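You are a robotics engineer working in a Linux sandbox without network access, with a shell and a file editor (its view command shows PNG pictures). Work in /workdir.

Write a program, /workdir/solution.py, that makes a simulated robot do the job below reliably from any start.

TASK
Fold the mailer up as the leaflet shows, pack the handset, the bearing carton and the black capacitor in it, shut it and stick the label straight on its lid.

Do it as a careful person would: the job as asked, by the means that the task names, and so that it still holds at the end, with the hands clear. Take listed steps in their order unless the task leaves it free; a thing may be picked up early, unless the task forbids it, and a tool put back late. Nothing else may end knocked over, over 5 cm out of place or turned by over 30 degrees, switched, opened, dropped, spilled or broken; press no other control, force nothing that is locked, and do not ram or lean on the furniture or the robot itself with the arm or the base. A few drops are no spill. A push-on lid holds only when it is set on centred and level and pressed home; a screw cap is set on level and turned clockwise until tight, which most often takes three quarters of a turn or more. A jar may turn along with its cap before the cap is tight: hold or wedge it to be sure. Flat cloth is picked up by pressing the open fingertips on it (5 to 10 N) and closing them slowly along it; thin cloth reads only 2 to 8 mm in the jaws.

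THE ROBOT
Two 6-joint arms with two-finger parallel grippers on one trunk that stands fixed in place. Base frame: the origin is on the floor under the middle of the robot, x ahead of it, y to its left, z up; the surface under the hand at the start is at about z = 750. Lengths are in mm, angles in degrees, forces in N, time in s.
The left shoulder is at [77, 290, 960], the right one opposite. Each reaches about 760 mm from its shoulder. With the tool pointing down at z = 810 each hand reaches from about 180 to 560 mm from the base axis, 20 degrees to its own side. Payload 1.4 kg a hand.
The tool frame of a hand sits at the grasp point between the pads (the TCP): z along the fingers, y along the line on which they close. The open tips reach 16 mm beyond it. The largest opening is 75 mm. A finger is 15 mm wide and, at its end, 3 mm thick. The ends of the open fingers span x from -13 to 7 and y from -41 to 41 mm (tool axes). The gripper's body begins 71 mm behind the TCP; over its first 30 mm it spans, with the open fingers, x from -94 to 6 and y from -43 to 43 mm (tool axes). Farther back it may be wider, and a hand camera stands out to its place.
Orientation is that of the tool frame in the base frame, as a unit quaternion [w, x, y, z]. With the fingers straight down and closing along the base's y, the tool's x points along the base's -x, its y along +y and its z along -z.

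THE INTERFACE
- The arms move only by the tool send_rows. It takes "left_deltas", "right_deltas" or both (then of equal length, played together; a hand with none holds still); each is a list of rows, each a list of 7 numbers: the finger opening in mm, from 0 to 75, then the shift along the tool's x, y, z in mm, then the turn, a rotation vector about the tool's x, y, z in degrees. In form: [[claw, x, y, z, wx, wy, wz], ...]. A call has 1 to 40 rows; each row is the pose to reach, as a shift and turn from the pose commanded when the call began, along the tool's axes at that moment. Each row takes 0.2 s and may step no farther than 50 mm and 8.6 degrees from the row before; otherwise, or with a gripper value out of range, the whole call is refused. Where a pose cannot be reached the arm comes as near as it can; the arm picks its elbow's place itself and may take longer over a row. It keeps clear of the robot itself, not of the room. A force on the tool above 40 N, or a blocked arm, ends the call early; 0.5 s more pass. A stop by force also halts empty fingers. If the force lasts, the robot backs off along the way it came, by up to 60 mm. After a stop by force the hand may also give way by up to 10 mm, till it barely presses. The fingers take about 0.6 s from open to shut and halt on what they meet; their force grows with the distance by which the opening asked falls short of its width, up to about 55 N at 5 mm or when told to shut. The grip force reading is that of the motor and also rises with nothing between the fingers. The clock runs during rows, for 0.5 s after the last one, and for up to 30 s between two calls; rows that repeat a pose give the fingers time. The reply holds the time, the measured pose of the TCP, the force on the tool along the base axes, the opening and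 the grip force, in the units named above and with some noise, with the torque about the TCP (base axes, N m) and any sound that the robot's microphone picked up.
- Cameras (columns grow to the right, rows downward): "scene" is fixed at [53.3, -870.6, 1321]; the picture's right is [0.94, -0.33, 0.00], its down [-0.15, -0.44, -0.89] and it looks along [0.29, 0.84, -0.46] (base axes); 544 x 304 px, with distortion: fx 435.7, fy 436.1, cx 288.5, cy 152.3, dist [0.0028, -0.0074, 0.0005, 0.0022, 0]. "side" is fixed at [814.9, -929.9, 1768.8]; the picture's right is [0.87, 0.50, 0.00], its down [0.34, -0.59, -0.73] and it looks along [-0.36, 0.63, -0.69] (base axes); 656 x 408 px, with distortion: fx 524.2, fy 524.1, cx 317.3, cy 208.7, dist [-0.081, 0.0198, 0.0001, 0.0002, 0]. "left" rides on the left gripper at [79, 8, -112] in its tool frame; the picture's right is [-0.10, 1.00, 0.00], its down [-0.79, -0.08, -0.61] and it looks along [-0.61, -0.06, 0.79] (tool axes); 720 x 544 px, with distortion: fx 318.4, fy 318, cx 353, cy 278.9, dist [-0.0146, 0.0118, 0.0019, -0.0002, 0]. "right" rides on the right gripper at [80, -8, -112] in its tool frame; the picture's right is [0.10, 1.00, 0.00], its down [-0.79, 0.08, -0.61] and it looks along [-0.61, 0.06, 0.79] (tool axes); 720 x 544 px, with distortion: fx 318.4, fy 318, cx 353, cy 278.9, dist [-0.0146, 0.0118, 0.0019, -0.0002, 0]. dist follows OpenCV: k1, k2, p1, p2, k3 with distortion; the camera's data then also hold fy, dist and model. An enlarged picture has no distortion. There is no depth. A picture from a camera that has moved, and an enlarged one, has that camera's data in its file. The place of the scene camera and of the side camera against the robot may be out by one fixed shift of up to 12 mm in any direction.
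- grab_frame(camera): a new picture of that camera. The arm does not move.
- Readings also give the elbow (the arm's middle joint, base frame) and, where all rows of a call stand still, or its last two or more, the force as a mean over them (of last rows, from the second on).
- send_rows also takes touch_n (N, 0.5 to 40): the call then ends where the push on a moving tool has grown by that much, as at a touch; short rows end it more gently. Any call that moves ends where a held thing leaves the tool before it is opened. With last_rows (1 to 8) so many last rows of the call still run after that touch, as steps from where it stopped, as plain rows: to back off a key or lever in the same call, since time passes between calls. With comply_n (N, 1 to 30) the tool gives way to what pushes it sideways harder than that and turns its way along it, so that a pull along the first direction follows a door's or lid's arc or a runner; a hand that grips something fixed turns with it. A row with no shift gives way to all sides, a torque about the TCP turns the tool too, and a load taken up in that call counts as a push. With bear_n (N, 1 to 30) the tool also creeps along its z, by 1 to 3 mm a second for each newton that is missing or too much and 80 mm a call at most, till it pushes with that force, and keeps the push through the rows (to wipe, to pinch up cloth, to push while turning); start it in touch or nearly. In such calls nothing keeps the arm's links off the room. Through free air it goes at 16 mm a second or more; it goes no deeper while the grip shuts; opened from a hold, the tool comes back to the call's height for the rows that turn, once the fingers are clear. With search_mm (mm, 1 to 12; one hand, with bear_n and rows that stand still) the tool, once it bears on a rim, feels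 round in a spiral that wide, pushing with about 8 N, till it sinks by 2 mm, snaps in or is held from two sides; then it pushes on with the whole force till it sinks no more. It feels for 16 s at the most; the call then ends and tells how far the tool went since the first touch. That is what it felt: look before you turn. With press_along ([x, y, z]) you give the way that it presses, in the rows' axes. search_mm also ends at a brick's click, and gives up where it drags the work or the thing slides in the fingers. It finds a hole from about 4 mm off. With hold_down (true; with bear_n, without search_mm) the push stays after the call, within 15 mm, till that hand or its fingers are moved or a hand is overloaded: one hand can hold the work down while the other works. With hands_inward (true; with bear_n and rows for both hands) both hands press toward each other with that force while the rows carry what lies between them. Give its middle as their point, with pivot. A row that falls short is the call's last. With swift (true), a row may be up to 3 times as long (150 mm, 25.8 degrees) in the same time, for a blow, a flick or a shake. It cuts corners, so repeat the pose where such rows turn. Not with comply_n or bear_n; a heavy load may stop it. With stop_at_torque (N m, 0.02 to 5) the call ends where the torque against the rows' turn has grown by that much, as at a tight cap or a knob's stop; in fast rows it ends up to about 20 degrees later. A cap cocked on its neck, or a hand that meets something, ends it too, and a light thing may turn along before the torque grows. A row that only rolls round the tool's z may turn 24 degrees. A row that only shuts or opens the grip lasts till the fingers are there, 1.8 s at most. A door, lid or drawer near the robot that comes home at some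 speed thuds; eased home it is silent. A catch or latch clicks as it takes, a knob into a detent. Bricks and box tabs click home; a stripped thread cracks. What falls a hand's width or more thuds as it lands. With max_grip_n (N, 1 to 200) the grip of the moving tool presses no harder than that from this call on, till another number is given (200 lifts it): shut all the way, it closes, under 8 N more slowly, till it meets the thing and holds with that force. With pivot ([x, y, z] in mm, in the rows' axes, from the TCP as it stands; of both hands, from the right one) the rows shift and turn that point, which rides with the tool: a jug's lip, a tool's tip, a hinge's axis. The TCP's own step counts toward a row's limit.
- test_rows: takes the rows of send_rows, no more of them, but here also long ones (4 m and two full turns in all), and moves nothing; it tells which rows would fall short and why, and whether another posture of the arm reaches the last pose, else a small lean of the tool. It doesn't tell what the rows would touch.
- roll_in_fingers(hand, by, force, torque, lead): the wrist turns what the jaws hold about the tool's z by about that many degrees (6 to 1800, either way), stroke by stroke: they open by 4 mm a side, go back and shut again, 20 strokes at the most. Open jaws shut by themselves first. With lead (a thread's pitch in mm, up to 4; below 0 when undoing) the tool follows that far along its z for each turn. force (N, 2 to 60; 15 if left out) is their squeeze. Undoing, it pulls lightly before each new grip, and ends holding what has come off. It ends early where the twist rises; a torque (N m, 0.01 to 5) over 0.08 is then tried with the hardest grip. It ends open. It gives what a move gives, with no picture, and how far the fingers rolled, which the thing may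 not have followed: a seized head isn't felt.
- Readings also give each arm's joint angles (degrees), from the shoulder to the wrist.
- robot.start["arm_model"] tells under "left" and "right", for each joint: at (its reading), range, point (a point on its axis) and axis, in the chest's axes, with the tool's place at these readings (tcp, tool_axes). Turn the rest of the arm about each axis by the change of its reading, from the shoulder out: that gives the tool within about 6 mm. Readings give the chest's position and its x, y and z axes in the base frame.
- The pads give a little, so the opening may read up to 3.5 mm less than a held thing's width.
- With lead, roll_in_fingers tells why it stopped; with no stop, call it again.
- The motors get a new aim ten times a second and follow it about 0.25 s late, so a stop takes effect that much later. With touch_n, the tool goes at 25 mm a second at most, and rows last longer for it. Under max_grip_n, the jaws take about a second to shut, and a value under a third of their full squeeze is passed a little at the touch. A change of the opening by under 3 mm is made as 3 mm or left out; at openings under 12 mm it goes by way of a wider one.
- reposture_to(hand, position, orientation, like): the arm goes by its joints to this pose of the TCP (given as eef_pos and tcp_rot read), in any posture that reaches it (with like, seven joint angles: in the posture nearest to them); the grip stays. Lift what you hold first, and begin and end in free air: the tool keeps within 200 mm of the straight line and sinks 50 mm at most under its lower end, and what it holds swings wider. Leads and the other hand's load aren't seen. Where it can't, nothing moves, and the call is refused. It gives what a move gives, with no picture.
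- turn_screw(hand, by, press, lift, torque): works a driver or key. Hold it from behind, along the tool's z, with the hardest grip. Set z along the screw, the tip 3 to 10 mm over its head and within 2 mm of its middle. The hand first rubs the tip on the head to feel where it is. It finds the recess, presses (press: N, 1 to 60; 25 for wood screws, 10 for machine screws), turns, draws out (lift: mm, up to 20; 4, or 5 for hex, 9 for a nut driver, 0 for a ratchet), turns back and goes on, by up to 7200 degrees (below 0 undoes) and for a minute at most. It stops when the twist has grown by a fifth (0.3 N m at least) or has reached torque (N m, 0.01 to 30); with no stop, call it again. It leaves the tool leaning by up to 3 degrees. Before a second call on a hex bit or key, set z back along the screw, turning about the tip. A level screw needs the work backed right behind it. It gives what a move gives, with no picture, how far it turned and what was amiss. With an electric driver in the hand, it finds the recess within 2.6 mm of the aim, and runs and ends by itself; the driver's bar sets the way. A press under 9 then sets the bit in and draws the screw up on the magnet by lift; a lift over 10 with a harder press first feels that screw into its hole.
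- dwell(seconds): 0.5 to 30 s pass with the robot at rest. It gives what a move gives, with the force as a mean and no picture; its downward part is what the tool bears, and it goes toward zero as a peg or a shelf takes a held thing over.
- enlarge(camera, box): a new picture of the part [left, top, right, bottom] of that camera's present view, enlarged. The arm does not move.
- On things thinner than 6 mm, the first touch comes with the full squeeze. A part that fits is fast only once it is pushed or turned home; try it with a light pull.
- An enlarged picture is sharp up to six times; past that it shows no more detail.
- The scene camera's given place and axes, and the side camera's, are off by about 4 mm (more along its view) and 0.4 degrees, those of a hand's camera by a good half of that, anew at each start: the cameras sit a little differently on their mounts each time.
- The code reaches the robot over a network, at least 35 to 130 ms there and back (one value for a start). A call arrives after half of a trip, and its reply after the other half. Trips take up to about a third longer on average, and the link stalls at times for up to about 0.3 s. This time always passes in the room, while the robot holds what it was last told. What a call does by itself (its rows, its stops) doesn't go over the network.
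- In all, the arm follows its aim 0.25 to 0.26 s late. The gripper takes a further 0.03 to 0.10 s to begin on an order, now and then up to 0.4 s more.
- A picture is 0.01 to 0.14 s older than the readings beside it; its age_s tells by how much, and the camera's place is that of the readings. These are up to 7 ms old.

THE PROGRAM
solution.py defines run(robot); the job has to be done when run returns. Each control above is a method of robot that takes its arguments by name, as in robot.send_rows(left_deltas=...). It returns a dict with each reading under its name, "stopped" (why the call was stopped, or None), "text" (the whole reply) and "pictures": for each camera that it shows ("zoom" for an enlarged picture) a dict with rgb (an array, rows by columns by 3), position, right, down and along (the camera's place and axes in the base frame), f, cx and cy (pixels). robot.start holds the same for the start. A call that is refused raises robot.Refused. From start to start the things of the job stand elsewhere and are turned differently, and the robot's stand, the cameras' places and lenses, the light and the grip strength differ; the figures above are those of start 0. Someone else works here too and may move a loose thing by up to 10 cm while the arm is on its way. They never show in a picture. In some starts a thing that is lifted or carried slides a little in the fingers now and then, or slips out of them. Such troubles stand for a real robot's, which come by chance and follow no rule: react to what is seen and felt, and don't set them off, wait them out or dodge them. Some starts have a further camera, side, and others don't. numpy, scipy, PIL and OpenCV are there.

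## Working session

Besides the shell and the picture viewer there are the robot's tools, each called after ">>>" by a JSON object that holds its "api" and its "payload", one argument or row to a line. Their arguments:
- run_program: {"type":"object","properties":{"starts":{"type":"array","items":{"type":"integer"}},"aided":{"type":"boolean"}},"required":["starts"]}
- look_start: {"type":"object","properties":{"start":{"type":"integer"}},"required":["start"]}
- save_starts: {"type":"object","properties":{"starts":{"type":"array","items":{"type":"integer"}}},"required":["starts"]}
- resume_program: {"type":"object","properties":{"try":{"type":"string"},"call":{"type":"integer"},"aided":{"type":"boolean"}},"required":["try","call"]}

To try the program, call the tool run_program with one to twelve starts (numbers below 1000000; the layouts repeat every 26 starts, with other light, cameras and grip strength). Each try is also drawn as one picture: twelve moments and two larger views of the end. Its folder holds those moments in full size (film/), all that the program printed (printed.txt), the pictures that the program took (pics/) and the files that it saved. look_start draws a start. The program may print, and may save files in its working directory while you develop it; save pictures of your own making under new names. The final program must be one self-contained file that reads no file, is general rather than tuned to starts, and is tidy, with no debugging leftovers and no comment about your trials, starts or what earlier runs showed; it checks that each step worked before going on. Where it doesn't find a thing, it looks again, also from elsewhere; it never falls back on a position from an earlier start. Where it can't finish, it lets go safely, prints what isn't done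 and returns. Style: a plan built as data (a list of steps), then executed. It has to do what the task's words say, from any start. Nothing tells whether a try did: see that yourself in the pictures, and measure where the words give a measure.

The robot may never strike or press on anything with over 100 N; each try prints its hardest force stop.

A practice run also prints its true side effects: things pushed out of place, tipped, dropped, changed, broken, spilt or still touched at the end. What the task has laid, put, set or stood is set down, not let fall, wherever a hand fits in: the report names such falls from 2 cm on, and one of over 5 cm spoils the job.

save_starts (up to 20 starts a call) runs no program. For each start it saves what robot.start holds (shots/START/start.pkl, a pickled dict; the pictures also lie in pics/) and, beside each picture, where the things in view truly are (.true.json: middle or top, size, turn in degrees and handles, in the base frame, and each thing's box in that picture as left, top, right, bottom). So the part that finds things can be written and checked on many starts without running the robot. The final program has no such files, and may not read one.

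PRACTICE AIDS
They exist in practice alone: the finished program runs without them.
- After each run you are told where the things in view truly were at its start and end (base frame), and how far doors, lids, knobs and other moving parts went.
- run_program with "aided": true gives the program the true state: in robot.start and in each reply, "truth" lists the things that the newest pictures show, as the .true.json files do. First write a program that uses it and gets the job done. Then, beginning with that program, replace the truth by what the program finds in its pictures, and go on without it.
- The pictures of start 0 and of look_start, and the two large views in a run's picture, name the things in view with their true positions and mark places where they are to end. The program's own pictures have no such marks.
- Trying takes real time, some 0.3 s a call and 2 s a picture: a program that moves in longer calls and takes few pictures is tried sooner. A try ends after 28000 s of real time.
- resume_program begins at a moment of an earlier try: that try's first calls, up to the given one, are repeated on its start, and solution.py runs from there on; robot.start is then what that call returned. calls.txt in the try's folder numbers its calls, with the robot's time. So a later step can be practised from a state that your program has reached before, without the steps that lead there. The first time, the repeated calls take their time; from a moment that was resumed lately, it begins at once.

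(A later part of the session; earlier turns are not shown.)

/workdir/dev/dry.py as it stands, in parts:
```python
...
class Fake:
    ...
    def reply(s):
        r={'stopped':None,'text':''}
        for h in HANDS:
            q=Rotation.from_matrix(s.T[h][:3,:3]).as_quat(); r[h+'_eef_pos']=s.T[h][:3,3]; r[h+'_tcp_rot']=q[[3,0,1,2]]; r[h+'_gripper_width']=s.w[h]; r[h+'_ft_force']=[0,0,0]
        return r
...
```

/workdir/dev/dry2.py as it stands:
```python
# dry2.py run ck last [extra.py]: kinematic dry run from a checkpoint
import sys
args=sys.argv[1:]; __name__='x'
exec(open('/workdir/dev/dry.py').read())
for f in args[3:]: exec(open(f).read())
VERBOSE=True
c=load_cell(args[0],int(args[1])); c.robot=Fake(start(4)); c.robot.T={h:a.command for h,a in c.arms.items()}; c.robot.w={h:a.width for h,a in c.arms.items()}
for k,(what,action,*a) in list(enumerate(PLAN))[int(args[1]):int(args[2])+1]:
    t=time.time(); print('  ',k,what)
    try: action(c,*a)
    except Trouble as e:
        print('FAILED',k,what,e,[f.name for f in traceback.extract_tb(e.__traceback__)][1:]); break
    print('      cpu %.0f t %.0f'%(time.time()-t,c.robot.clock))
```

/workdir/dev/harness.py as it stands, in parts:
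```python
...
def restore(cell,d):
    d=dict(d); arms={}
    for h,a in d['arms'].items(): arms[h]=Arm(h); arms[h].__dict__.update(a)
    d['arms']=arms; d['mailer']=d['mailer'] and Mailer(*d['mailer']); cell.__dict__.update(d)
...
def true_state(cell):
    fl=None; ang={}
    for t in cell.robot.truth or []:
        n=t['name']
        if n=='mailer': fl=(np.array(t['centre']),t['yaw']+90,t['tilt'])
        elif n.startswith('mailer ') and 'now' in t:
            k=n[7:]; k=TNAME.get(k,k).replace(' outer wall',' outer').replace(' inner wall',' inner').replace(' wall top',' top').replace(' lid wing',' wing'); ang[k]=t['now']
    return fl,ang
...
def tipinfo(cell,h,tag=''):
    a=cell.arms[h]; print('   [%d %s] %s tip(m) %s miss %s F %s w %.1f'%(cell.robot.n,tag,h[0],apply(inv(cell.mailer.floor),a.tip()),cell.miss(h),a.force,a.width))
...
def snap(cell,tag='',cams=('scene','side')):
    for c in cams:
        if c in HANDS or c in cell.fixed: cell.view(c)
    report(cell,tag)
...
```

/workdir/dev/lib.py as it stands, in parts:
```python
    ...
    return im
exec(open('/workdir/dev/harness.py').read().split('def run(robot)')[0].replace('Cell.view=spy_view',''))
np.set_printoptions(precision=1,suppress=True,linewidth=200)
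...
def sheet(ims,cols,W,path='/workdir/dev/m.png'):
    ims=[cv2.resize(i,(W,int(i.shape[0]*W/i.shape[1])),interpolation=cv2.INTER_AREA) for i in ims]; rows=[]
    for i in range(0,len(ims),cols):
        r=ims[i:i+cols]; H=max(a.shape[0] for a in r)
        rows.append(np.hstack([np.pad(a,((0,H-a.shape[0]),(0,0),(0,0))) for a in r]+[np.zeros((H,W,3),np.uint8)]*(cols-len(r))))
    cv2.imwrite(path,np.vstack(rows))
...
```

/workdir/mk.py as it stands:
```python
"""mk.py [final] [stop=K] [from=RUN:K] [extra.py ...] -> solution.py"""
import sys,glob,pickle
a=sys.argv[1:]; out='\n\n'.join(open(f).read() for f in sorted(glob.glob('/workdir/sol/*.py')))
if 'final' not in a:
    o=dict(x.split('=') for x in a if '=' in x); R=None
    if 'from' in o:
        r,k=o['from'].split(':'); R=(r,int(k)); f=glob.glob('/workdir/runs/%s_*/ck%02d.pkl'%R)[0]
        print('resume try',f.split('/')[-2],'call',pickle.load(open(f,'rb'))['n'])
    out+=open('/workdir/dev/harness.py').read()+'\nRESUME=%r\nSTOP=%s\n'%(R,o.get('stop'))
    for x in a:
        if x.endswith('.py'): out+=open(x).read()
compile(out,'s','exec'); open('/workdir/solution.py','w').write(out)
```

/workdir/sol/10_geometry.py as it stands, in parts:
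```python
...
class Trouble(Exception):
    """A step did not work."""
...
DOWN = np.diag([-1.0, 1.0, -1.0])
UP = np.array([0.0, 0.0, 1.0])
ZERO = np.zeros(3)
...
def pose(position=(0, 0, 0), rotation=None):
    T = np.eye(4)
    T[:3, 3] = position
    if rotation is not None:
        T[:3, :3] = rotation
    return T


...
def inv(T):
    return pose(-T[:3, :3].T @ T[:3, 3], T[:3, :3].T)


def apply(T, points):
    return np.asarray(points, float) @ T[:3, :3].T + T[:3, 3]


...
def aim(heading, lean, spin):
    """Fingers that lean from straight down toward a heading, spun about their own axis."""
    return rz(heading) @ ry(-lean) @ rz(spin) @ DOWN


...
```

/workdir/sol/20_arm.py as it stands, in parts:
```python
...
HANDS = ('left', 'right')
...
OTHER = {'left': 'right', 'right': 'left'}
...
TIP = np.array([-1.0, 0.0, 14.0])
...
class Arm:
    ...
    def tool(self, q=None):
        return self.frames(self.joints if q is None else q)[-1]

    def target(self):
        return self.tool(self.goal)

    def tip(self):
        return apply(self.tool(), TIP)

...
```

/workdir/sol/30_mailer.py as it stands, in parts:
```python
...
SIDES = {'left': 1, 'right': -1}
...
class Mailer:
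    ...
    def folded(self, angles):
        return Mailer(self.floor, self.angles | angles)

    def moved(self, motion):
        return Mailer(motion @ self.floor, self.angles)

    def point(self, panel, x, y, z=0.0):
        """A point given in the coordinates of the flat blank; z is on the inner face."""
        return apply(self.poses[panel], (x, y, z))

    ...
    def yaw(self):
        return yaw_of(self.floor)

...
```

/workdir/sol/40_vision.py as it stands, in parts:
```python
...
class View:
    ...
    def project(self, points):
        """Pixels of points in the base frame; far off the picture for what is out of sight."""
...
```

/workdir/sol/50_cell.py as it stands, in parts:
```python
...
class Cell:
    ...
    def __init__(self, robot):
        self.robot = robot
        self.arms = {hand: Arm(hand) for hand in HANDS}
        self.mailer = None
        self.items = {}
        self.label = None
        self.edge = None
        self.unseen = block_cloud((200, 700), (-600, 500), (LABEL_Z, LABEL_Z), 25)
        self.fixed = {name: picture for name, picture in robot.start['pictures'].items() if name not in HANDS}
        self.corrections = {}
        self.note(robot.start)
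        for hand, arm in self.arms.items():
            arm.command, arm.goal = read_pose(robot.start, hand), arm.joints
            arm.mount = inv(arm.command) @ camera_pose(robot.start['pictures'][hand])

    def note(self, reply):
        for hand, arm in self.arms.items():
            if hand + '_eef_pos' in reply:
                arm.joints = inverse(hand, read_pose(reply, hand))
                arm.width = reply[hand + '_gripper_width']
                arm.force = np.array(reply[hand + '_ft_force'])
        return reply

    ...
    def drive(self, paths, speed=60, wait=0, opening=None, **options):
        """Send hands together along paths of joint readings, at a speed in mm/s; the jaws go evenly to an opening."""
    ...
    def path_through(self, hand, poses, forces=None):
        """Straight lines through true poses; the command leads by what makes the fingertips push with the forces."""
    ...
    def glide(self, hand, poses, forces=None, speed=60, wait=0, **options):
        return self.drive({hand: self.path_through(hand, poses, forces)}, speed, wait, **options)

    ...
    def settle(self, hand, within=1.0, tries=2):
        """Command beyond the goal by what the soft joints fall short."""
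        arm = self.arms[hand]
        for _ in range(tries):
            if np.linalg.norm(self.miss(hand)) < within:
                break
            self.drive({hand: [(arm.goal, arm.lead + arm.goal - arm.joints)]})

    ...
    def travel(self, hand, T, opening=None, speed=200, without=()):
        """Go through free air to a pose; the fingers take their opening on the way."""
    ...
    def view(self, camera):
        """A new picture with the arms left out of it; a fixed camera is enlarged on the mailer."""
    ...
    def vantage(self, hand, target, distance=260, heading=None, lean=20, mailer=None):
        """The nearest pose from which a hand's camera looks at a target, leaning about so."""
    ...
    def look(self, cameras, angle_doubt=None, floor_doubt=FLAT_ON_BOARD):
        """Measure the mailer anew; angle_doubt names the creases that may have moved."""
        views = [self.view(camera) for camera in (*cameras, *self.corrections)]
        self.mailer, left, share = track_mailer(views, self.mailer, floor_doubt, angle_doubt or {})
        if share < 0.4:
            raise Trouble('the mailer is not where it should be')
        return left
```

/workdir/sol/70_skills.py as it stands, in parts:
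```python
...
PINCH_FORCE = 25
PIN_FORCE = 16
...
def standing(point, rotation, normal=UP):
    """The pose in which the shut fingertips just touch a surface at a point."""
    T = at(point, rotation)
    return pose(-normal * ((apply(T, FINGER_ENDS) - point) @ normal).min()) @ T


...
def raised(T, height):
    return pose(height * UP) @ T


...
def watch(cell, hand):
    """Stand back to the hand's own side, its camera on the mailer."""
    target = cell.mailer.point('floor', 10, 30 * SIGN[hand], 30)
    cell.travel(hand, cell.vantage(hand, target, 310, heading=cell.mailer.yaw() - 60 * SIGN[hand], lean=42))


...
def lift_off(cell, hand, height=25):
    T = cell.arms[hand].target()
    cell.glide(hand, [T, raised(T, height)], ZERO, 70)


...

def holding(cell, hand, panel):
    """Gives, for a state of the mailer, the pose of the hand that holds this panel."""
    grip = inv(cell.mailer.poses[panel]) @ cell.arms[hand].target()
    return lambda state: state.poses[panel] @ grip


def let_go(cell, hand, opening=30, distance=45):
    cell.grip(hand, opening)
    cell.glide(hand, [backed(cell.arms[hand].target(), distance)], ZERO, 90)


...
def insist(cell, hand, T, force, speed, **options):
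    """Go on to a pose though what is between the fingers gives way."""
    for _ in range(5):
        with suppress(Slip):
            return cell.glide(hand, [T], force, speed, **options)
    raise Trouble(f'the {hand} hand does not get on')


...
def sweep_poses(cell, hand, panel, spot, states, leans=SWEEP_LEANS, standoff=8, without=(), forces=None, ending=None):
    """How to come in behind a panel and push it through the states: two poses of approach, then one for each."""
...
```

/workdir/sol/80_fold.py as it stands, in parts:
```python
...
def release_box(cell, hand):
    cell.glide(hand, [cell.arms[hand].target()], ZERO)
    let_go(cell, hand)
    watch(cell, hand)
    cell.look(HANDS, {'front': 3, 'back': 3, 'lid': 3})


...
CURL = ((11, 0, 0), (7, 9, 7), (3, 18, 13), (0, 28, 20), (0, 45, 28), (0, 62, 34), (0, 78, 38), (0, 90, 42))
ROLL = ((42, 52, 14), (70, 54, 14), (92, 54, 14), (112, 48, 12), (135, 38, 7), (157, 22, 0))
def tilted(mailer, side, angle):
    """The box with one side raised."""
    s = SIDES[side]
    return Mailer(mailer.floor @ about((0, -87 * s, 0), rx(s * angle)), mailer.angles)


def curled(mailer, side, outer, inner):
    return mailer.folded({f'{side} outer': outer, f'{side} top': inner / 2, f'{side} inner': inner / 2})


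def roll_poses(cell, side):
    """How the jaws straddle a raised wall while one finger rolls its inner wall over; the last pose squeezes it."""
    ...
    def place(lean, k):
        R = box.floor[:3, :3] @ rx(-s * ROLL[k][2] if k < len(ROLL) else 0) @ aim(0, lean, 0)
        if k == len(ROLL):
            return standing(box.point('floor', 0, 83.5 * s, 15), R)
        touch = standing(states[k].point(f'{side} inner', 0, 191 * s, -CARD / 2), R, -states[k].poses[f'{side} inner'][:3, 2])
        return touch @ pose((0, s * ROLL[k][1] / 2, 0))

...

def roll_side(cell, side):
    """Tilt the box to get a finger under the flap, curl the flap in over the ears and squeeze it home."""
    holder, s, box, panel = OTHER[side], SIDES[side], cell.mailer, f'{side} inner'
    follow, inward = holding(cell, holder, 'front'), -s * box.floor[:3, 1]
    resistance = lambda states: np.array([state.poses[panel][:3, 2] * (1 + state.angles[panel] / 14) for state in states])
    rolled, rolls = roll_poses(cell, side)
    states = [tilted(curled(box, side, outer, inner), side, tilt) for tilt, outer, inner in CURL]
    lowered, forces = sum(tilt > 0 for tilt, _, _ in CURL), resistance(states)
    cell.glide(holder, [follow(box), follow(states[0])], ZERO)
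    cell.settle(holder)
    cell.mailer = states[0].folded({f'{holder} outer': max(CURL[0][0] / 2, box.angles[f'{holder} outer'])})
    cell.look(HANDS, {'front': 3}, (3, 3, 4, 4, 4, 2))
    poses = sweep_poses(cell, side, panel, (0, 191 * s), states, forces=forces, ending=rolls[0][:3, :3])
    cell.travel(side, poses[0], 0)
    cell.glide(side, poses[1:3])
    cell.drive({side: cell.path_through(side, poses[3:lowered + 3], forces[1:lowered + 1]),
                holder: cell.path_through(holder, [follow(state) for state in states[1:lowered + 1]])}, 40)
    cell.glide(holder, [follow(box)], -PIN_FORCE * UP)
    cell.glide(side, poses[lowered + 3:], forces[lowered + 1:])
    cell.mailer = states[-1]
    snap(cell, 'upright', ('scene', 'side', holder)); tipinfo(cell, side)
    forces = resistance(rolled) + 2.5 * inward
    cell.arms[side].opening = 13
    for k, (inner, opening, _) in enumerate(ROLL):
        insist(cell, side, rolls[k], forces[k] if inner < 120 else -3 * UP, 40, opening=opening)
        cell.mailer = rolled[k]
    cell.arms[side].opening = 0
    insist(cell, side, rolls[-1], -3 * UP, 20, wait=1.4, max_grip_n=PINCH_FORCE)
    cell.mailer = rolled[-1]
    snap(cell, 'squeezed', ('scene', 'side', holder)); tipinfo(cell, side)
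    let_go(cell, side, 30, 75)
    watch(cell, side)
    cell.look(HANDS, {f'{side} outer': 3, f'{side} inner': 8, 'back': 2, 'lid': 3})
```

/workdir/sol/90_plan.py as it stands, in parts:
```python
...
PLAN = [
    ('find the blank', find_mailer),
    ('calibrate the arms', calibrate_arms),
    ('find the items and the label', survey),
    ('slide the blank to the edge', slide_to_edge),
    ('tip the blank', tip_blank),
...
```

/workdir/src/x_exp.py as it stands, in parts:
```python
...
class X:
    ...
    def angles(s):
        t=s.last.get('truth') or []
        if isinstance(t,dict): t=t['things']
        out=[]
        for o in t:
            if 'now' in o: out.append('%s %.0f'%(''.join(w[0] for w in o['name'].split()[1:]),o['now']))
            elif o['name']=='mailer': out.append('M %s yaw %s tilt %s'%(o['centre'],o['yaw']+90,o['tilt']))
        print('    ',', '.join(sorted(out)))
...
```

View /workdir/dev/m.png

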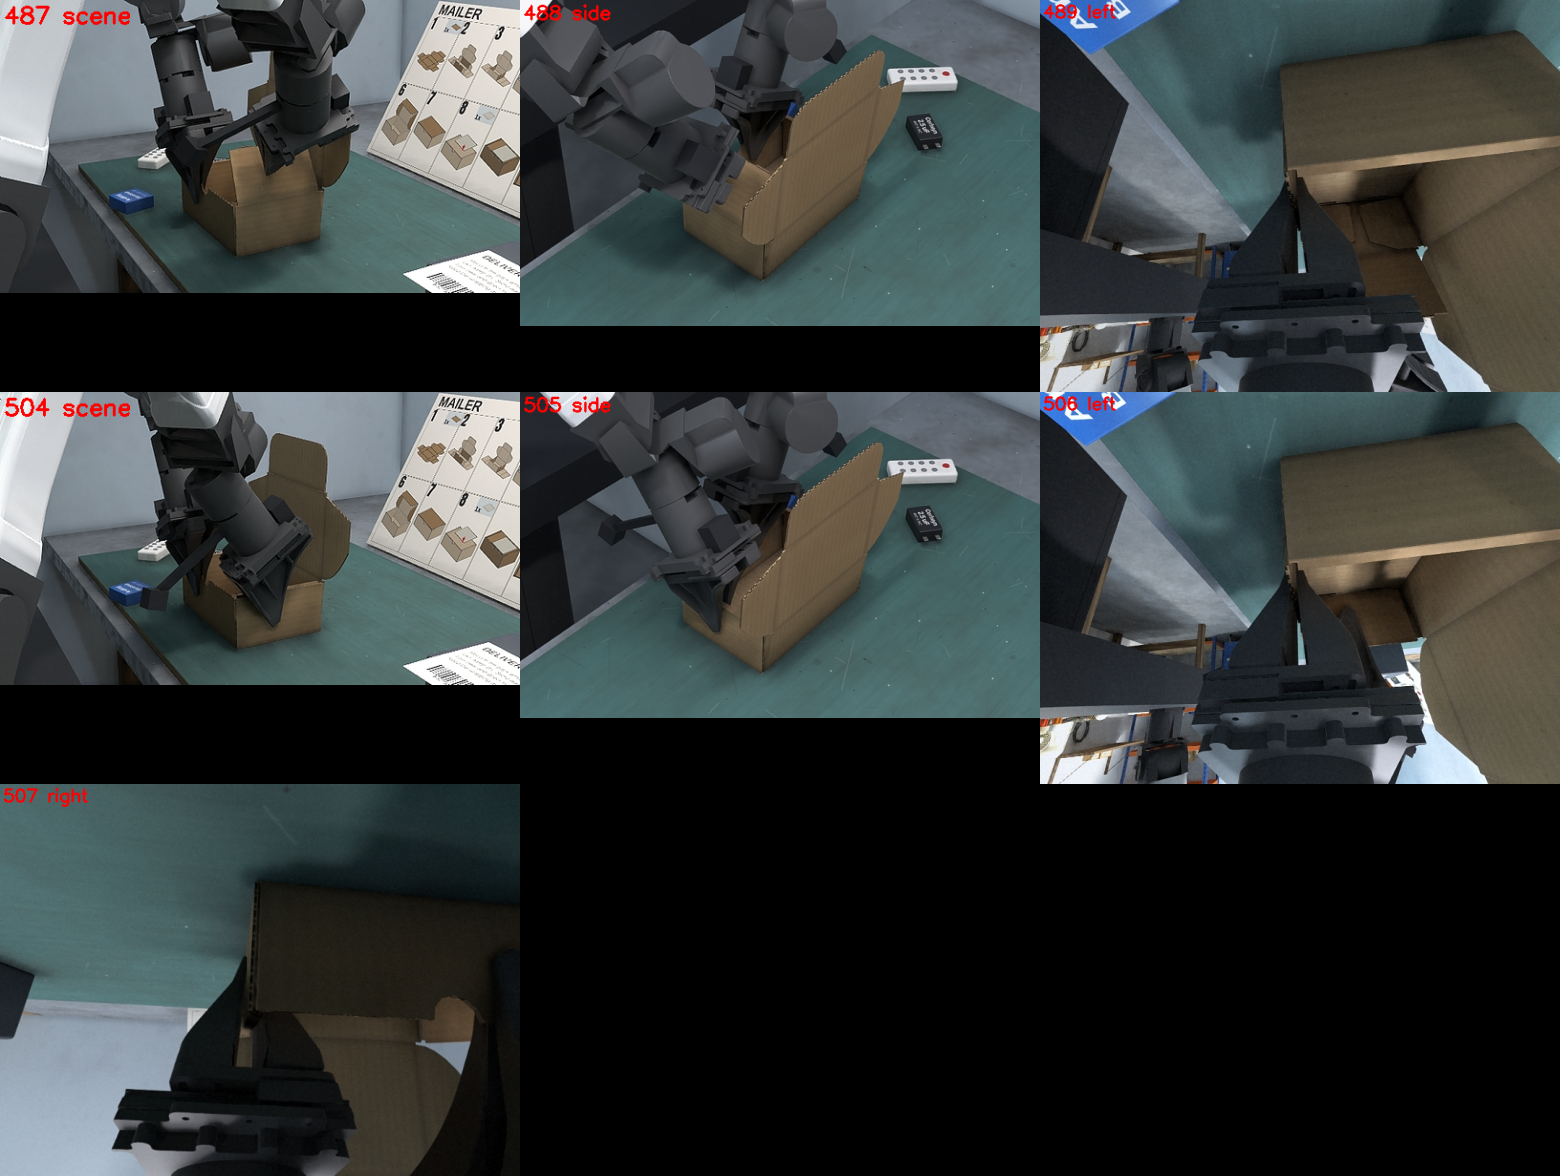

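```bash
cd /workdir && python3 - <<'E'
p='sol/80_fold.py'; s=open(p).read()
a=s.index('def roll_side')
s=s[:a]+'''def roll_side(cell, side):
    """Tilt the box to get a finger under the flap, curl the flap in over the ears and squeeze it home."""
    holder, s, box, panel = OTHER[side], SIDES[side], cell.mailer, f'{side} inner'
    follow, inward = holding(cell, holder, 'front'), -s * box.floor[:3, 1]
    resistance = lambda states: np.array([state.poses[panel][:3, 2] * (1 + state.angles[panel] / 14) for state in states])
    rolled, rolls = roll_poses(cell, side)
    states = [tilted(curled(box, side, outer, inner), side, tilt) for tilt, outer, inner in CURL]
    lowered, forces = sum(tilt > 0 for tilt, _, _ in CURL), resistance(states)
    cell.glide(holder, [follow(box), follow(states[0])], ZERO)
    cell.settle(holder)
    cell.mailer = states[0].folded({f'{holder} outer': max(CURL[0][0] / 2, box.angles[f'{holder} outer'])})
    cell.look(HANDS, {'front': 3}, (3, 3, 4, 4, 4, 2))
    poses = sweep_poses(cell, side, panel, (0, 191 * s), states, forces=forces, ending=rolls[0][:3, :3])
    cell.travel(side, poses[0], 0)
    cell.glide(side, poses[1:3])
    cell.drive({side: cell.path_through(side, poses[3:lowered + 3], forces[1:lowered + 1]),
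                holder: cell.path_through(holder, [follow(state) for state in states[1:lowered + 1]])}, 40)
    cell.glide(holder, [follow(box)], -PIN_FORCE * UP)
    cell.glide(side, poses[lowered + 3:], forces[lowered + 1:])
    drift = pose((cell.arms[holder].tip() - apply(follow(box), TIP)) * (1, 1, 0))
    cell.mailer = states[-1].moved(drift)
    cell.look([holder], {f'{side} top': 8, panel: 8}, (3, 3, 0.3, 0.2, 0.2, 2))
    drift = cell.mailer.floor @ inv(box.floor)
    snap(cell, 'upright', ()); tipinfo(cell, side)
    forces = resistance(rolled) + 2.5 * inward
    cell.arms[side].opening = 13
    for k, (inner, opening, _) in enumerate(ROLL):
        insist(cell, side, drift @ rolls[k], forces[k] if inner < 120 else -3 * UP, 40, opening=opening)
    cell.glide(holder, [cell.arms[holder].tool()], -2 * UP)
    cell.arms[side].opening = 0
    insist(cell, side, drift @ rolls[-1], -3 * UP, 20, wait=1.4, max_grip_n=PINCH_FORCE)
    cell.mailer = rolled[-1].moved(drift)
    snap(cell, 'squeezed', (holder,)); tipinfo(cell, side)
    let_go(cell, side, 30, 75)
    watch(cell, side)
    cell.look(HANDS, {f'{side} outer': 3, f'{side} inner': 8, 'back': 2, 'lid': 3})
'''
open(p,'w').write(s)
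p='sol/70_skills.py'; s=open(p).read()
s=s.replace('''    grip = inv(cell.mailer.poses[panel]) @ cell.arms[hand].target()
''','''    grip = inv(cell.mailer.poses[panel]) @ cell.arms[hand].tool()
''')
open(p,'w').write(s)
E
python3 dev/dry2.py 039 21 22 2>&1 | cut -c1-200; python3 mk.py from=039:21
```

```text
   21 roll the right wall in
     r h18 l38 s-23 r27 m65 | h18 l38 s-23 r18 m66 | h18 l38 s-23 r14 m65 | h15 l37 s-20 r12 m67 | h9 l36 s-11 r15 m70 | h-1 l36 s0 r7 m64 | h-1 l36 s0 r16 m65
     r h60 l45 s-60 r18 m47 | h60 l57 s-60 r5 m43 | h60 l57 s-60 r12 m43 | h60 l57 s-60 r18 m43 | h60 l57 s-60 r25 m43 | h60 l57 s-60 r28 m43 | h60 l45 s-60 r28 m56 | h60 l45 s-60 r24 m59 | h60 l45 s-
      cpu 2 t 32
   22 let go of the box
      cpu 0 t 40
resume try 039_start4 call 464
```

```bash
cd /workdir && python3 - <<'E'
p='sol/70_skills.py'; s=open(p).read()
s=s.replace('''def holding(cell, hand, panel):
    """Gives, for a state of the mailer, the pose of the hand that holds this panel."""
    grip = inv(cell.mailer.poses[panel]) @ cell.arms[hand].tool()
''','''def holding(cell, hand, panel, measured=False):
    """Gives, for a state of the mailer, the pose of the hand that holds this panel."""
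    arm = cell.arms[hand]
    grip = inv(cell.mailer.poses[panel]) @ (arm.tool() if measured else arm.target())
''')
open(p,'w').write(s)
p='sol/80_fold.py'; s=open(p).read()
s=s.replace("follow, inward = holding(cell, holder, 'front'), -s","follow, inward = holding(cell, holder, 'front', True), -s")
open(p,'w').write(s)
E
python3 mk.py from=039:21
```

```text
resume try 039_start4 call 464
```

>>> {"api": "resume_program", "payload": {
  "try": "039_start4",
  "call": 464,
  "aided": true
}}

```text
start 4: the program ran to its end; ended at 509 s after 56 calls; force stops 0; side effects: post box front is still touched; picture: runs/040_start4/film.png
truly, at the start (base frame, mm): mailer middle [437.0, 10.0, 763.0], turned -90.0 degrees; handset middle [420.0, 396.0, 770.0], turned -44.0 degrees; mailer inside top [441.0, 10.0, 764.0], turned -90.0 degrees; bearing carton middle [320.0, 214.0, 770.0], turned 106.0 degrees; black capacitor middle [486.0, 304.0, 771.0], turned -36.0 degrees; label middle [477.0, -310.0, 837.0], turned -90.0 degrees; mailer right front ear middle [352.0, -98.0, 763.0], turned to -0.0 degrees (shut 90.0, open 0.0); mailer front wall middle [350.0, 10.0, 763.0], turned to 0.0 degrees (shut 90.0, open 0.0); mailer left front ear middle [352.0, 118.0, 763.0], turned to -0.0 degrees (shut 90.0, open 0.0); mailer left inner wall middle [437.0, 193.0, 763.0], turned to -0.0 degrees (shut 90.0, open 0.0); mailer left wall top middle [437.0, 160.0, 763.0], turned to -0.0 degrees (shut 90.0, open 0.0); mailer left outer wall middle [437.0, 127.0, 763.0], turned to 0.0 degrees (shut 90.0, open 0.0); mailer right outer wall middle [437.0, -107.0, 763.0], turned to 0.0 degrees (shut 90.0, open 0.0); mailer right wall top middle [437.0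, -140.0, 763.0], turned to -0.0 degrees (shut 90.0, open 0.0); mailer right inner wall middle [437.0, -173.0, 763.0], turned to -0.0 degrees (shut 90.0, open 0.0); mailer left back ear middle [522.0, 118.0, 763.0], turned to 0.0 degrees (shut 90.0, open 0.0)
truly, at the end (base frame, mm): mailer middle [433.0, 70.0, 763.0], turned -89.0 degrees; handset middle [420.0, 396.0, 770.0], turned -44.0 degrees; mailer inside top [437.0, 70.0, 764.0], turned -89.0 degrees; bearing carton middle [320.0, 214.0, 770.0], turned 106.0 degrees; black capacitor middle [486.0, 304.0, 771.0], turned -36.0 degrees; label middle [477.0, -310.0, 837.0], turned -90.0 degrees; mailer front wall middle [374.0, 70.0, 793.0], turned to 83.8 degrees (shut 90.0, open 0.0); mailer left front ear middle [398.0, 154.0, 795.0], turned to 89.5 degrees (shut 90.0, open 0.0); mailer left inner wall middle [432.0, 151.0, 795.0], turned to 97.6 degrees (shut 90.0, open 0.0); mailer left outer wall middle [432.0, 156.0, 794.0], turned to 89.6 degrees (shut 90.0, open 0.0); mailer left wall top middle [432.0, 154.0, 825.0], turned to 81.7 degrees (shut 90.0, open 0.0); mailer left back ear middle [466.0, 154.0, 794.0], turned to 89.5 degrees (shut 90.0, open 0.0); mailer right lid wing middle [498.0, -30.0, 881.0], turned to 0.0 degrees (shut 90.0, open 0.0); mailer right front ear middle [400.0, -14.0, 795.0], turned to 87.5 degrees (shut 90.0, open 0.0); mailer right inner wall middle [434.0, -24.0, 825.0], turned to 57.9 degrees (shut 90.0, open 0.0); mailer back wall middle [492.0, 71.0, 794.0], turned to 85.1 degrees (shut 90.0, open 0.0)
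truly, parts that move: mailer right front ear turns from 90 (shut) to 0 (open) degrees: -0 at the start, -6.9 to 152.6 on the way, 87.5 at the end; mailer front wall turns from 90 (shut) to 0 (open) degrees: 0 at the start, 0 to 89.3 on the way, 83.8 at the end; mailer left front ear turns from 90 (shut) to 0 (open) degrees: -0 at the start, -0 to 89.5 on the way, 89.5 at the end; mailer left inner wall turns from 90 (shut) to 0 (open) degrees: -0 at the start, -0 to 98.3 on the way, 97.6 at the end; mailer left wall top turns from 90 (shut) to 0 (open) degrees: -0 at the start, -0 to 81.7 on the way, 81.7 at the end; mailer left outer wall turns from 90 (shut) to 0 (open) degrees: 0 at the start, 0 to 89.6 on the way, 89.6 at the end; mailer right outer wall turns from 90 (shut) to 0 (open) degrees: 0 at the start, 0 to 90.6 on the way, 51.2 at the end; mailer right wall top turns from 90 (shut) to 0 (open) degrees: -0 at the start, -0 to 96.7 on the way, 52.8 at the end
== 21 roll the right wall in (call 464)
   [489 t486 upright] M [425.9  66.3 762.2] yaw 0.3 (true [426.8  68.  763. ] -0 tilt 0) front 87/87 back 84/? LFE 90/90 LBE 87/? LO 90/90 LT 90/82 LI 90/98 RFE 91/92 RBE 86/? RO 90/90 RT 22/23 RI 16/14
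   [489 ] r tip(m) [ -4.4 -67.8  91. ] miss [4.8 2.8 7.2] F [-2.9 -3.   1.2] w 0.0
   [506 t500 squeezed] M [425.9  66.3 762.2] yaw 0.3 (true [426.8  69.  763. ] 1 tilt 0) front 87/84 back 84/? LFE 90/90 LBE 87/? LO 90/90 LT 90/82 LI 90/98 RFE 91/90 RBE 86/90 RO 90/90 RT 90/73 RI 90/108
   [506 ] r tip(m) [ -0.7 -82.7  22.9] miss [ 0.6 -0.9 -2.8] F [0.9 2.  4.2] w 6.0
FAILED Trouble('the mailer is not where it should be')
  File "solution.py", line 1970, in run
         ~~~~~~^^^^^^^^^^^^
    cell.look(HANDS, {f'{side} outer': 3, f'{side} inner': 8, 'back': 2, 'lid': 3})
  File "solution.py", line 1111, in look

   [520 t507 fail] M [427.8  66.4 762.3] yaw 0.7 (true [426.8  68.  763. ] 1 tilt 0) front 87/84 back 86/85 LFE 90/90 LBE 87/90 LO 90/90 LT 90/82 LI 90/98 RFE 91/88 RBE 86/? RO 96/? RT 90/? RI 114/58
```

```bash
cd /workdir && cat > exp/e20.py <<'E'

def zoom(cell, cam, point, half, name):
    v = cell.view(cam); u = v.project(np.array([point]))[0]
    box = [float(x) for x in (u[0]-half, u[1]-half*.75, u[0]+half, u[1]+half*.75)]
    p = cell.robot.enlarge(camera=cam, box=box)['pictures']['zoom']
    pickle.dump((p, v.camera, cell.mailer.floor), open(name + '.pkl', 'wb')); cv2.imwrite(name + '.png', p['rgb'][:, :, ::-1])
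def fine(cell, tag):
    cell.view('right'); cell.view('left'); a = true_state(cell)[1]
    print('   ', tag, {k: a.get(k) for k in ('left outer', 'left top', 'left inner', 'front', 'back')})
def probe(cell):
    cell.look(HANDS, {'front': 3, 'back': 3})
    m = cell.mailer
    zoom(cell, 'right', m.point('floor', 25, 81), 45, 'z0'); fine(cell, 'rest')
    T = standing(m.point('floor', -5, 81.5, 63.5), aim(m.yaw(), 30, 0))
    cell.travel('left', raised(T, 25), 0); cell.glide('left', [raised(T, 4)]); cell.settle('left', 0.7, 3)
    for f in (4, 10, 18):
        cell.glide('left', [T, T], [ZERO, -f * UP], 30, wait=0.6); tipinfo(cell, 'left'); fine(cell, 'press %d' % f)
    zoom(cell, 'right', m.point('floor', 25, 81), 45, 'z1')
    lift_off(cell, 'left'); fine(cell, 'lifted')
    cell.travel('left', cell.vantage('left', m.point('floor', 0, 190), 260))
    release_box(cell, 'right')
    m = cell.mailer
    cell.travel('right', cell.vantage('right', m.point('floor', 0, -150), 190, heading=0, lean=15))
    zoom(cell, 'right', m.point('floor', 30, -212), 50, 'z2')
    zoom(cell, 'right', m.point('floor', 30, -82), 50, 'z3')
PLAN[16:] = [('probe', probe)]
E
python3 mk.py from=038:16 exp/e20.py
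```

```text
resume try 038_start4 call 381
```

>>> {"api": "resume_program", "payload": {
  "try": "038_start4",
  "call": 381,
  "aided": true
}}

```text
start 4: the program ran to its end; ended at 426 s after 54 calls; force stops 0; side effects: post box flap is still touched; picture: runs/041_start4/film.png
truly, at the start (base frame, mm): mailer middle [437.0, 10.0, 763.0], turned -90.0 degrees; handset middle [420.0, 396.0, 770.0], turned -44.0 degrees; mailer inside top [441.0, 10.0, 764.0], turned -90.0 degrees; bearing carton middle [320.0, 214.0, 770.0], turned 106.0 degrees; black capacitor middle [486.0, 304.0, 771.0], turned -36.0 degrees; label middle [477.0, -310.0, 837.0], turned -90.0 degrees; mailer right front ear middle [352.0, -98.0, 763.0], turned to -0.0 degrees (shut 90.0, open 0.0); mailer front wall middle [350.0, 10.0, 763.0], turned to 0.0 degrees (shut 90.0, open 0.0); mailer left front ear middle [352.0, 118.0, 763.0], turned to -0.0 degrees (shut 90.0, open 0.0); mailer left inner wall middle [437.0, 193.0, 763.0], turned to -0.0 degrees (shut 90.0, open 0.0); mailer left wall top middle [437.0, 160.0, 763.0], turned to -0.0 degrees (shut 90.0, open 0.0); mailer left outer wall middle [437.0, 127.0, 763.0], turned to 0.0 degrees (shut 90.0, open 0.0); mailer right outer wall middle [437.0, -107.0, 763.0], turned to 0.0 degrees (shut 90.0, open 0.0); mailer right wall top middle [437.0, -140.0, 763.0], turned to -0.0 degrees (shut 90.0, open 0.0); mailer right inner wall middle [437.0, -173.0, 763.0], turned to -0.0 degrees (shut 90.0, open 0.0); mailer left back ear middle [522.0, 118.0, 763.0], turned to 0.0 degrees (shut 90.0, open 0.0)
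truly, at the end (base frame, mm): mailer middle [446.0, 0.0, 764.0], turned -85.0 degrees; handset middle [420.0, 396.0, 770.0], turned -44.0 degrees; mailer inside top [450.0, 0.0, 765.0], turned -85.0 degrees; bearing carton middle [320.0, 214.0, 770.0], turned 106.0 degrees; black capacitor middle [486.0, 304.0, 771.0], turned -36.0 degrees; label middle [477.0, -310.0, 837.0], turned -90.0 degrees; mailer right front ear middle [396.0, -113.0, 794.0], turned to -6.9 degrees (shut 90.0, open 0.0); mailer right outer wall middle [457.0, -117.0, 764.0], turned to 0.2 degrees (shut 90.0, open 0.0); mailer right wall top middle [459.0, -150.0, 764.0], turned to 1.1 degrees (shut 90.0, open 0.0); mailer right back ear middle [514.0, -103.0, 792.0], turned to -1.0 degrees (shut 90.0, open 0.0); mailer right inner wall middle [462.0, -183.0, 766.0], turned to 1.2 degrees (shut 90.0, open 0.0); mailer right lid wing middle [518.0, -95.0, 881.0], turned to 0.0 degrees (shut 90.0, open 0.0); mailer left lid wing middle [500.0, 106.0, 881.0], turned to 1.9 degrees (shut 90.0, open 0.0); mailer front wall middle [390.0, -5.0, 796.0], turned to 87.0 degrees (shut 90.0, open 0.0); mailer left wall top middle [440.0, 83.0, 826.0], turned to 88.4 degrees (shut 90.0, open 0.0); mailer back wall middle [505.0, 5.0, 794.0], turned to 86.8 degrees (shut 90.0, open 0.0)
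truly, parts that move: mailer right front ear turns from 90 (shut) to 0 (open) degrees: -0 at the start, -6.9 to -0 on the way, -6.9 at the end; mailer front wall turns from 90 (shut) to 0 (open) degrees: 0 at the start, 0 to 87 on the way, 87 at the end; mailer left front ear turns from 90 (shut) to 0 (open) degrees: -0 at the start, -0 to 89.5 on the way, 89.5 at the end; mailer left inner wall turns from 90 (shut) to 0 (open) degrees: -0 at the start, -0 to 98.3 on the way, 91 at the end; mailer left wall top turns from 90 (shut) to 0 (open) degrees: -0 at the start, -0 to 88.4 on the way, 88.4 at the end; mailer left outer wall turns from 90 (shut) to 0 (open) degrees: 0 at the start, 0 to 89.6 on the way, 89.5 at the end; mailer right outer wall turns from 90 (shut) to 0 (open) degrees: 0 at the start, 0 to 0.9 on the way, 0.2 at the end; mailer right wall top turns from 90 (shut) to 0 (open) degrees: -0 at the start, -0 to 1.2 on the way, 1.1 at the end
== 16 probe (call 381)
    rest {'left outer': 89.6, 'left top': 81.1, 'left inner': 98.1, 'front': 87.0, 'back': 86.0}
   [399 ] l tip(m) [-7.  80.2 59.1] miss [1.8 1.6 9.1] F [ 1.5 -1.8  1.8] w 0.0
    press 4 {'left outer': 89.5, 'left top': 86.1, 'left inner': 93.3, 'front': 86.8, 'back': 85.9}
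   SOUND 403 heard click, click
   [403 ] l tip(m) [-11.7  78.5  50.6] miss [ 6.4  3.7 17.6] F [ 0.4 -1.2  4.2] w 0.0
    press 10 {'left outer': 89.5, 'left top': 88.4, 'left inner': 91.0, 'front': 86.9, 'back': 86.1}
   [407 ] l tip(m) [-20.   74.   35.6] miss [14.4  8.9 32.4] F [ 0.9 -3.7  7.3] w 0.0
    press 18 {'left outer': 89.5, 'left top': 88.4, 'left inner': 91.0, 'front': 86.9, 'back': 86.5}
    lifted {'left outer': 89.5, 'left top': 88.4, 'left inner': 91.0, 'front': 86.9, 'back': None}
   [435 t425 real 171 cpu 4] M [440.4  -3.6 762.5] yaw 5.0 (true [439.8  -2.  764. ] 5 tilt 1) front 86/87 back 87/87 lid 3/? LFE 90/? LBE 87/? LO 90/? LT 90/88 LI 90/? RFE -7/-7
```

```bash
cd /workdir
python3 - <<'E'
p='sol/50_cell.py'; s=open(p).read()
s=s.replace('''        self.corrections = {}
        self.note''','''        self.corrections = {}
        self.clicks = 0
        self.note''')
s=s.replace('''    def note(self, reply):
''','''    def note(self, reply):
        self.clicks += str(reply.get('heard')).count('click')
''')
open(p,'w').write(s)
p='dev/harness.py'; s=open(p).read()
s=s.replace("d=dict(d); arms={}","d=dict(d); arms={}; d.setdefault('clicks',0)")
open(p,'w').write(s)
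p='sol/80_fold.py'; s=open(p).read()
s=s.replace('''    cell.arms[side].opening = 0
    insist(cell, side, drift @ rolls[-1], -3 * UP, 20, wait=1.4, max_grip_n=PINCH_FORCE)
    cell.mailer = rolled[-1].moved(drift)
    snap(cell, 'squeezed', (holder,)); tipinfo(cell, side)
''','''    cell.mailer = rolled[-1].moved(drift)
    seat_tabs(cell, side, drift @ rolls[-1])
''')
s=s.replace("box.point('floor', 0, 83.5 * s, 15)","box.point('floor', 0, 83.5 * s, 22)")
s=s.replace('''def roll_side(''','''def seat_tabs(cell, hand, T):
    """Squeeze the rolled wall shut and slide the fingers down it till both tabs click into the floor."""
    wanted = cell.clicks + 2
    for squeeze in (7, 10, 7, 12):
        cell.arms[hand].opening = 0
        insist(cell, hand, T, ZERO, 20, wait=1.2, max_grip_n=15)
        snap(cell, 'squeezed', (OTHER[hand],)); tipinfo(cell, hand)
        insist(cell, hand, raised(T, -14), -1.8 * squeeze * UP, 15, wait=0.6, max_grip_n=squeeze)
        snap(cell, 'slid', (OTHER[hand],)); tipinfo(cell, hand)
        cell.glide(hand, [cell.arms[hand].tool()], ZERO)
        if cell.clicks >= wanted:
            return
        cell.grip(hand, 16)
        cell.glide(hand, [raised(T, 4)])
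    raise Trouble('the tabs do not click into the floor')


def roll_side(''')
open(p,'w').write(s)
E
python3 mk.py from=039:21; python3 - <<'E'
exec(open('/workdir/dev/lib.py').read())
sheet([cv2.imread('/workdir/runs/041_start4/z%d.png'%i) for i in range(4)],2,600)
E
```

```text
resume try 039_start4 call 464
```

>>> {"api": "resume_program", "payload": {
  "try": "039_start4",
  "call": 464,
  "aided": true
}}

```text
start 4: the program ran to its end; ended at 525 s after 69 calls; force stops 0; side effects: none; picture: runs/042_start4/film.png
truly, at the start (base frame, mm): mailer middle [437.0, 10.0, 763.0], turned -90.0 degrees; handset middle [420.0, 396.0, 770.0], turned -44.0 degrees; mailer inside top [441.0, 10.0, 764.0], turned -90.0 degrees; bearing carton middle [320.0, 214.0, 770.0], turned 106.0 degrees; black capacitor middle [486.0, 304.0, 771.0], turned -36.0 degrees; label middle [477.0, -310.0, 837.0], turned -90.0 degrees; mailer right front ear middle [352.0, -98.0, 763.0], turned to -0.0 degrees (shut 90.0, open 0.0); mailer front wall middle [350.0, 10.0, 763.0], turned to 0.0 degrees (shut 90.0, open 0.0); mailer left front ear middle [352.0, 118.0, 763.0], turned to -0.0 degrees (shut 90.0, open 0.0); mailer left inner wall middle [437.0, 193.0, 763.0], turned to -0.0 degrees (shut 90.0, open 0.0); mailer left wall top middle [437.0, 160.0, 763.0], turned to -0.0 degrees (shut 90.0, open 0.0); mailer left outer wall middle [437.0, 127.0, 763.0], turned to 0.0 degrees (shut 90.0, open 0.0); mailer right outer wall middle [437.0, -107.0, 763.0], turned to 0.0 degrees (shut 90.0, open 0.0); mailer right wall top middle [437.0, -140.0, 763.0], turned to -0.0 degrees (shut 90.0, open 0.0); mailer right inner wall middle [437.0, -173.0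, 763.0], turned to -0.0 degrees (shut 90.0, open 0.0); mailer left back ear middle [522.0, 118.0, 763.0], turned to 0.0 degrees (shut 90.0, open 0.0)
truly, at the end (base frame, mm): mailer middle [435.0, 71.0, 763.0], turned -89.0 degrees; handset middle [420.0, 396.0, 770.0], turned -44.0 degrees; mailer inside top [439.0, 71.0, 764.0], turned -89.0 degrees; bearing carton middle [320.0, 214.0, 770.0], turned 106.0 degrees; black capacitor middle [486.0, 304.0, 771.0], turned -36.0 degrees; label middle [477.0, -310.0, 837.0], turned -90.0 degrees; mailer right lid wing middle [496.0, -30.0, 881.0], turned to 0.0 degrees (shut 90.0, open 0.0); mailer right wall top middle [435.0, -13.0, 825.0], turned to 87.9 degrees (shut 90.0, open 0.0); mailer left wall top middle [434.0, 154.0, 825.0], turned to 81.7 degrees (shut 90.0, open 0.0); mailer left lid wing middle [494.0, 172.0, 881.0], turned to 1.8 degrees (shut 90.0, open 0.0); mailer left front ear middle [400.0, 154.0, 794.0], turned to 89.5 degrees (shut 90.0, open 0.0); mailer tuck flap middle [497.0, 71.0, 962.0], turned to -0.9 degrees (shut 90.0, open 0.0); mailer right front ear middle [402.0, -13.0, 794.0], turned to 89.5 degrees (shut 90.0, open 0.0); mailer right outer wall middle [435.0, -15.0, 794.0], turned to 89.6 degrees (shut 90.0, open 0.0); mailer right inner wall middle [435.0, -11.0, 795.0], turned to 92.5 degrees (shut 90.0, open 0.0); mailer left inner wall middle [434.0, 152.0, 795.0], turned to 97.6 degrees (shut 90.0, open 0.0)
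truly, parts that move: mailer right front ear turns from 90 (shut) to 0 (open) degrees: -0 at the start, -0 to 93.1 on the way, 89.5 at the end; mailer front wall turns from 90 (shut) to 0 (open) degrees: 0 at the start, 0 to 87.8 on the way, 86.1 at the end; mailer left front ear turns from 90 (shut) to 0 (open) degrees: -0 at the start, -0 to 89.5 on the way, 89.5 at the end; mailer left inner wall turns from 90 (shut) to 0 (open) degrees: -0 at the start, -0 to 97.7 on the way, 97.6 at the end; mailer left wall top turns from 90 (shut) to 0 (open) degrees: -0 at the start, -0 to 81.7 on the way, 81.7 at the end; mailer left outer wall turns from 90 (shut) to 0 (open) degrees: 0 at the start, 0 to 89.6 on the way, 89.6 at the end; mailer right outer wall turns from 90 (shut) to 0 (open) degrees: 0 at the start, 0 to 90.6 on the way, 89.6 at the end; mailer right wall top turns from 90 (shut) to 0 (open) degrees: -0 at the start, -0 to 96.6 on the way, 87.9 at the end
== 21 roll the right wall in (call 464)
   [489 t486 upright] M [426.8  66.8 762.2] yaw 0.2 (true [426.8  69.  763. ] -0 tilt 0) front 87/86 back 84/? LFE 90/90 LBE 87/? LO 90/90 LT 90/82 LI 90/98 RFE 91/91 RBE 86/? RO 90/90 RT 21/22 RI 16/14
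   [489 ] r tip(m) [ -4.8 -67.1  92.4] miss [4.4 1.8 5.9] F [-2.5 -3.   0.6] w 0.0
   [506 t502 squeezed] M [426.8  66.8 762.2] yaw 0.2 (true [427.8  69.  763. ] -0 tilt 0) front 87/84 back 84/? LFE 90/90 LBE 87/? LO 90/90 LT 90/82 LI 90/98 RFE 91/90 RBE 86/90 RO 90/90 RT 90/72 RI 90/108
   [506 ] r tip(m) [ -0.8 -83.1  23.7] miss [ 0.7 -0.5  3.3] F [ 1.9  1.8 -1.1] w 6.0
   SOUND 508 heard click, click
   [509 t508 slid] M [426.8  66.8 762.2] yaw 0.2 (true [427.8  69.  763. ] 1 tilt 0) front 87/84 back 84/? LFE 90/90 LBE 87/? LO 90/90 LT 90/82 LI 90/98 RFE 91/90 RBE 86/90 RO 90/90 RT 90/88 RI 90/92
   [509 ] r tip(m) [  0.3 -83.1   8.4] miss [-0.3 -0.4  4.6] F [-2.3  0.2 10.7] w 6.2
   [521 t517 real 228 cpu 5] M [429.   66.9 762.6] yaw 0.7 (true [428.8  69.  764. ] 1 tilt 1) front 87/85 back 87/86 lid 3/? LFE 90/90 LBE 87/90 LO 90/90 LT 90/82 LI 90/98 RFE 91/90 RBE 86/? RO 90/? RT 90/88 RI 88/?
== 22 let go of the box (call 521)
   [533 t525 real 16 cpu 1] M [430.1  67.6 762.6] yaw 0.6 (true [428.8  69.  763. ] 1 tilt 0) front 85/? back 87/? LFE 90/90 LBE 87/? LO 90/? LT 90/82 LI 90/98 RFE 91/90 RBE 86/? RO 90/90 RT 90/88 RI 88/92
```

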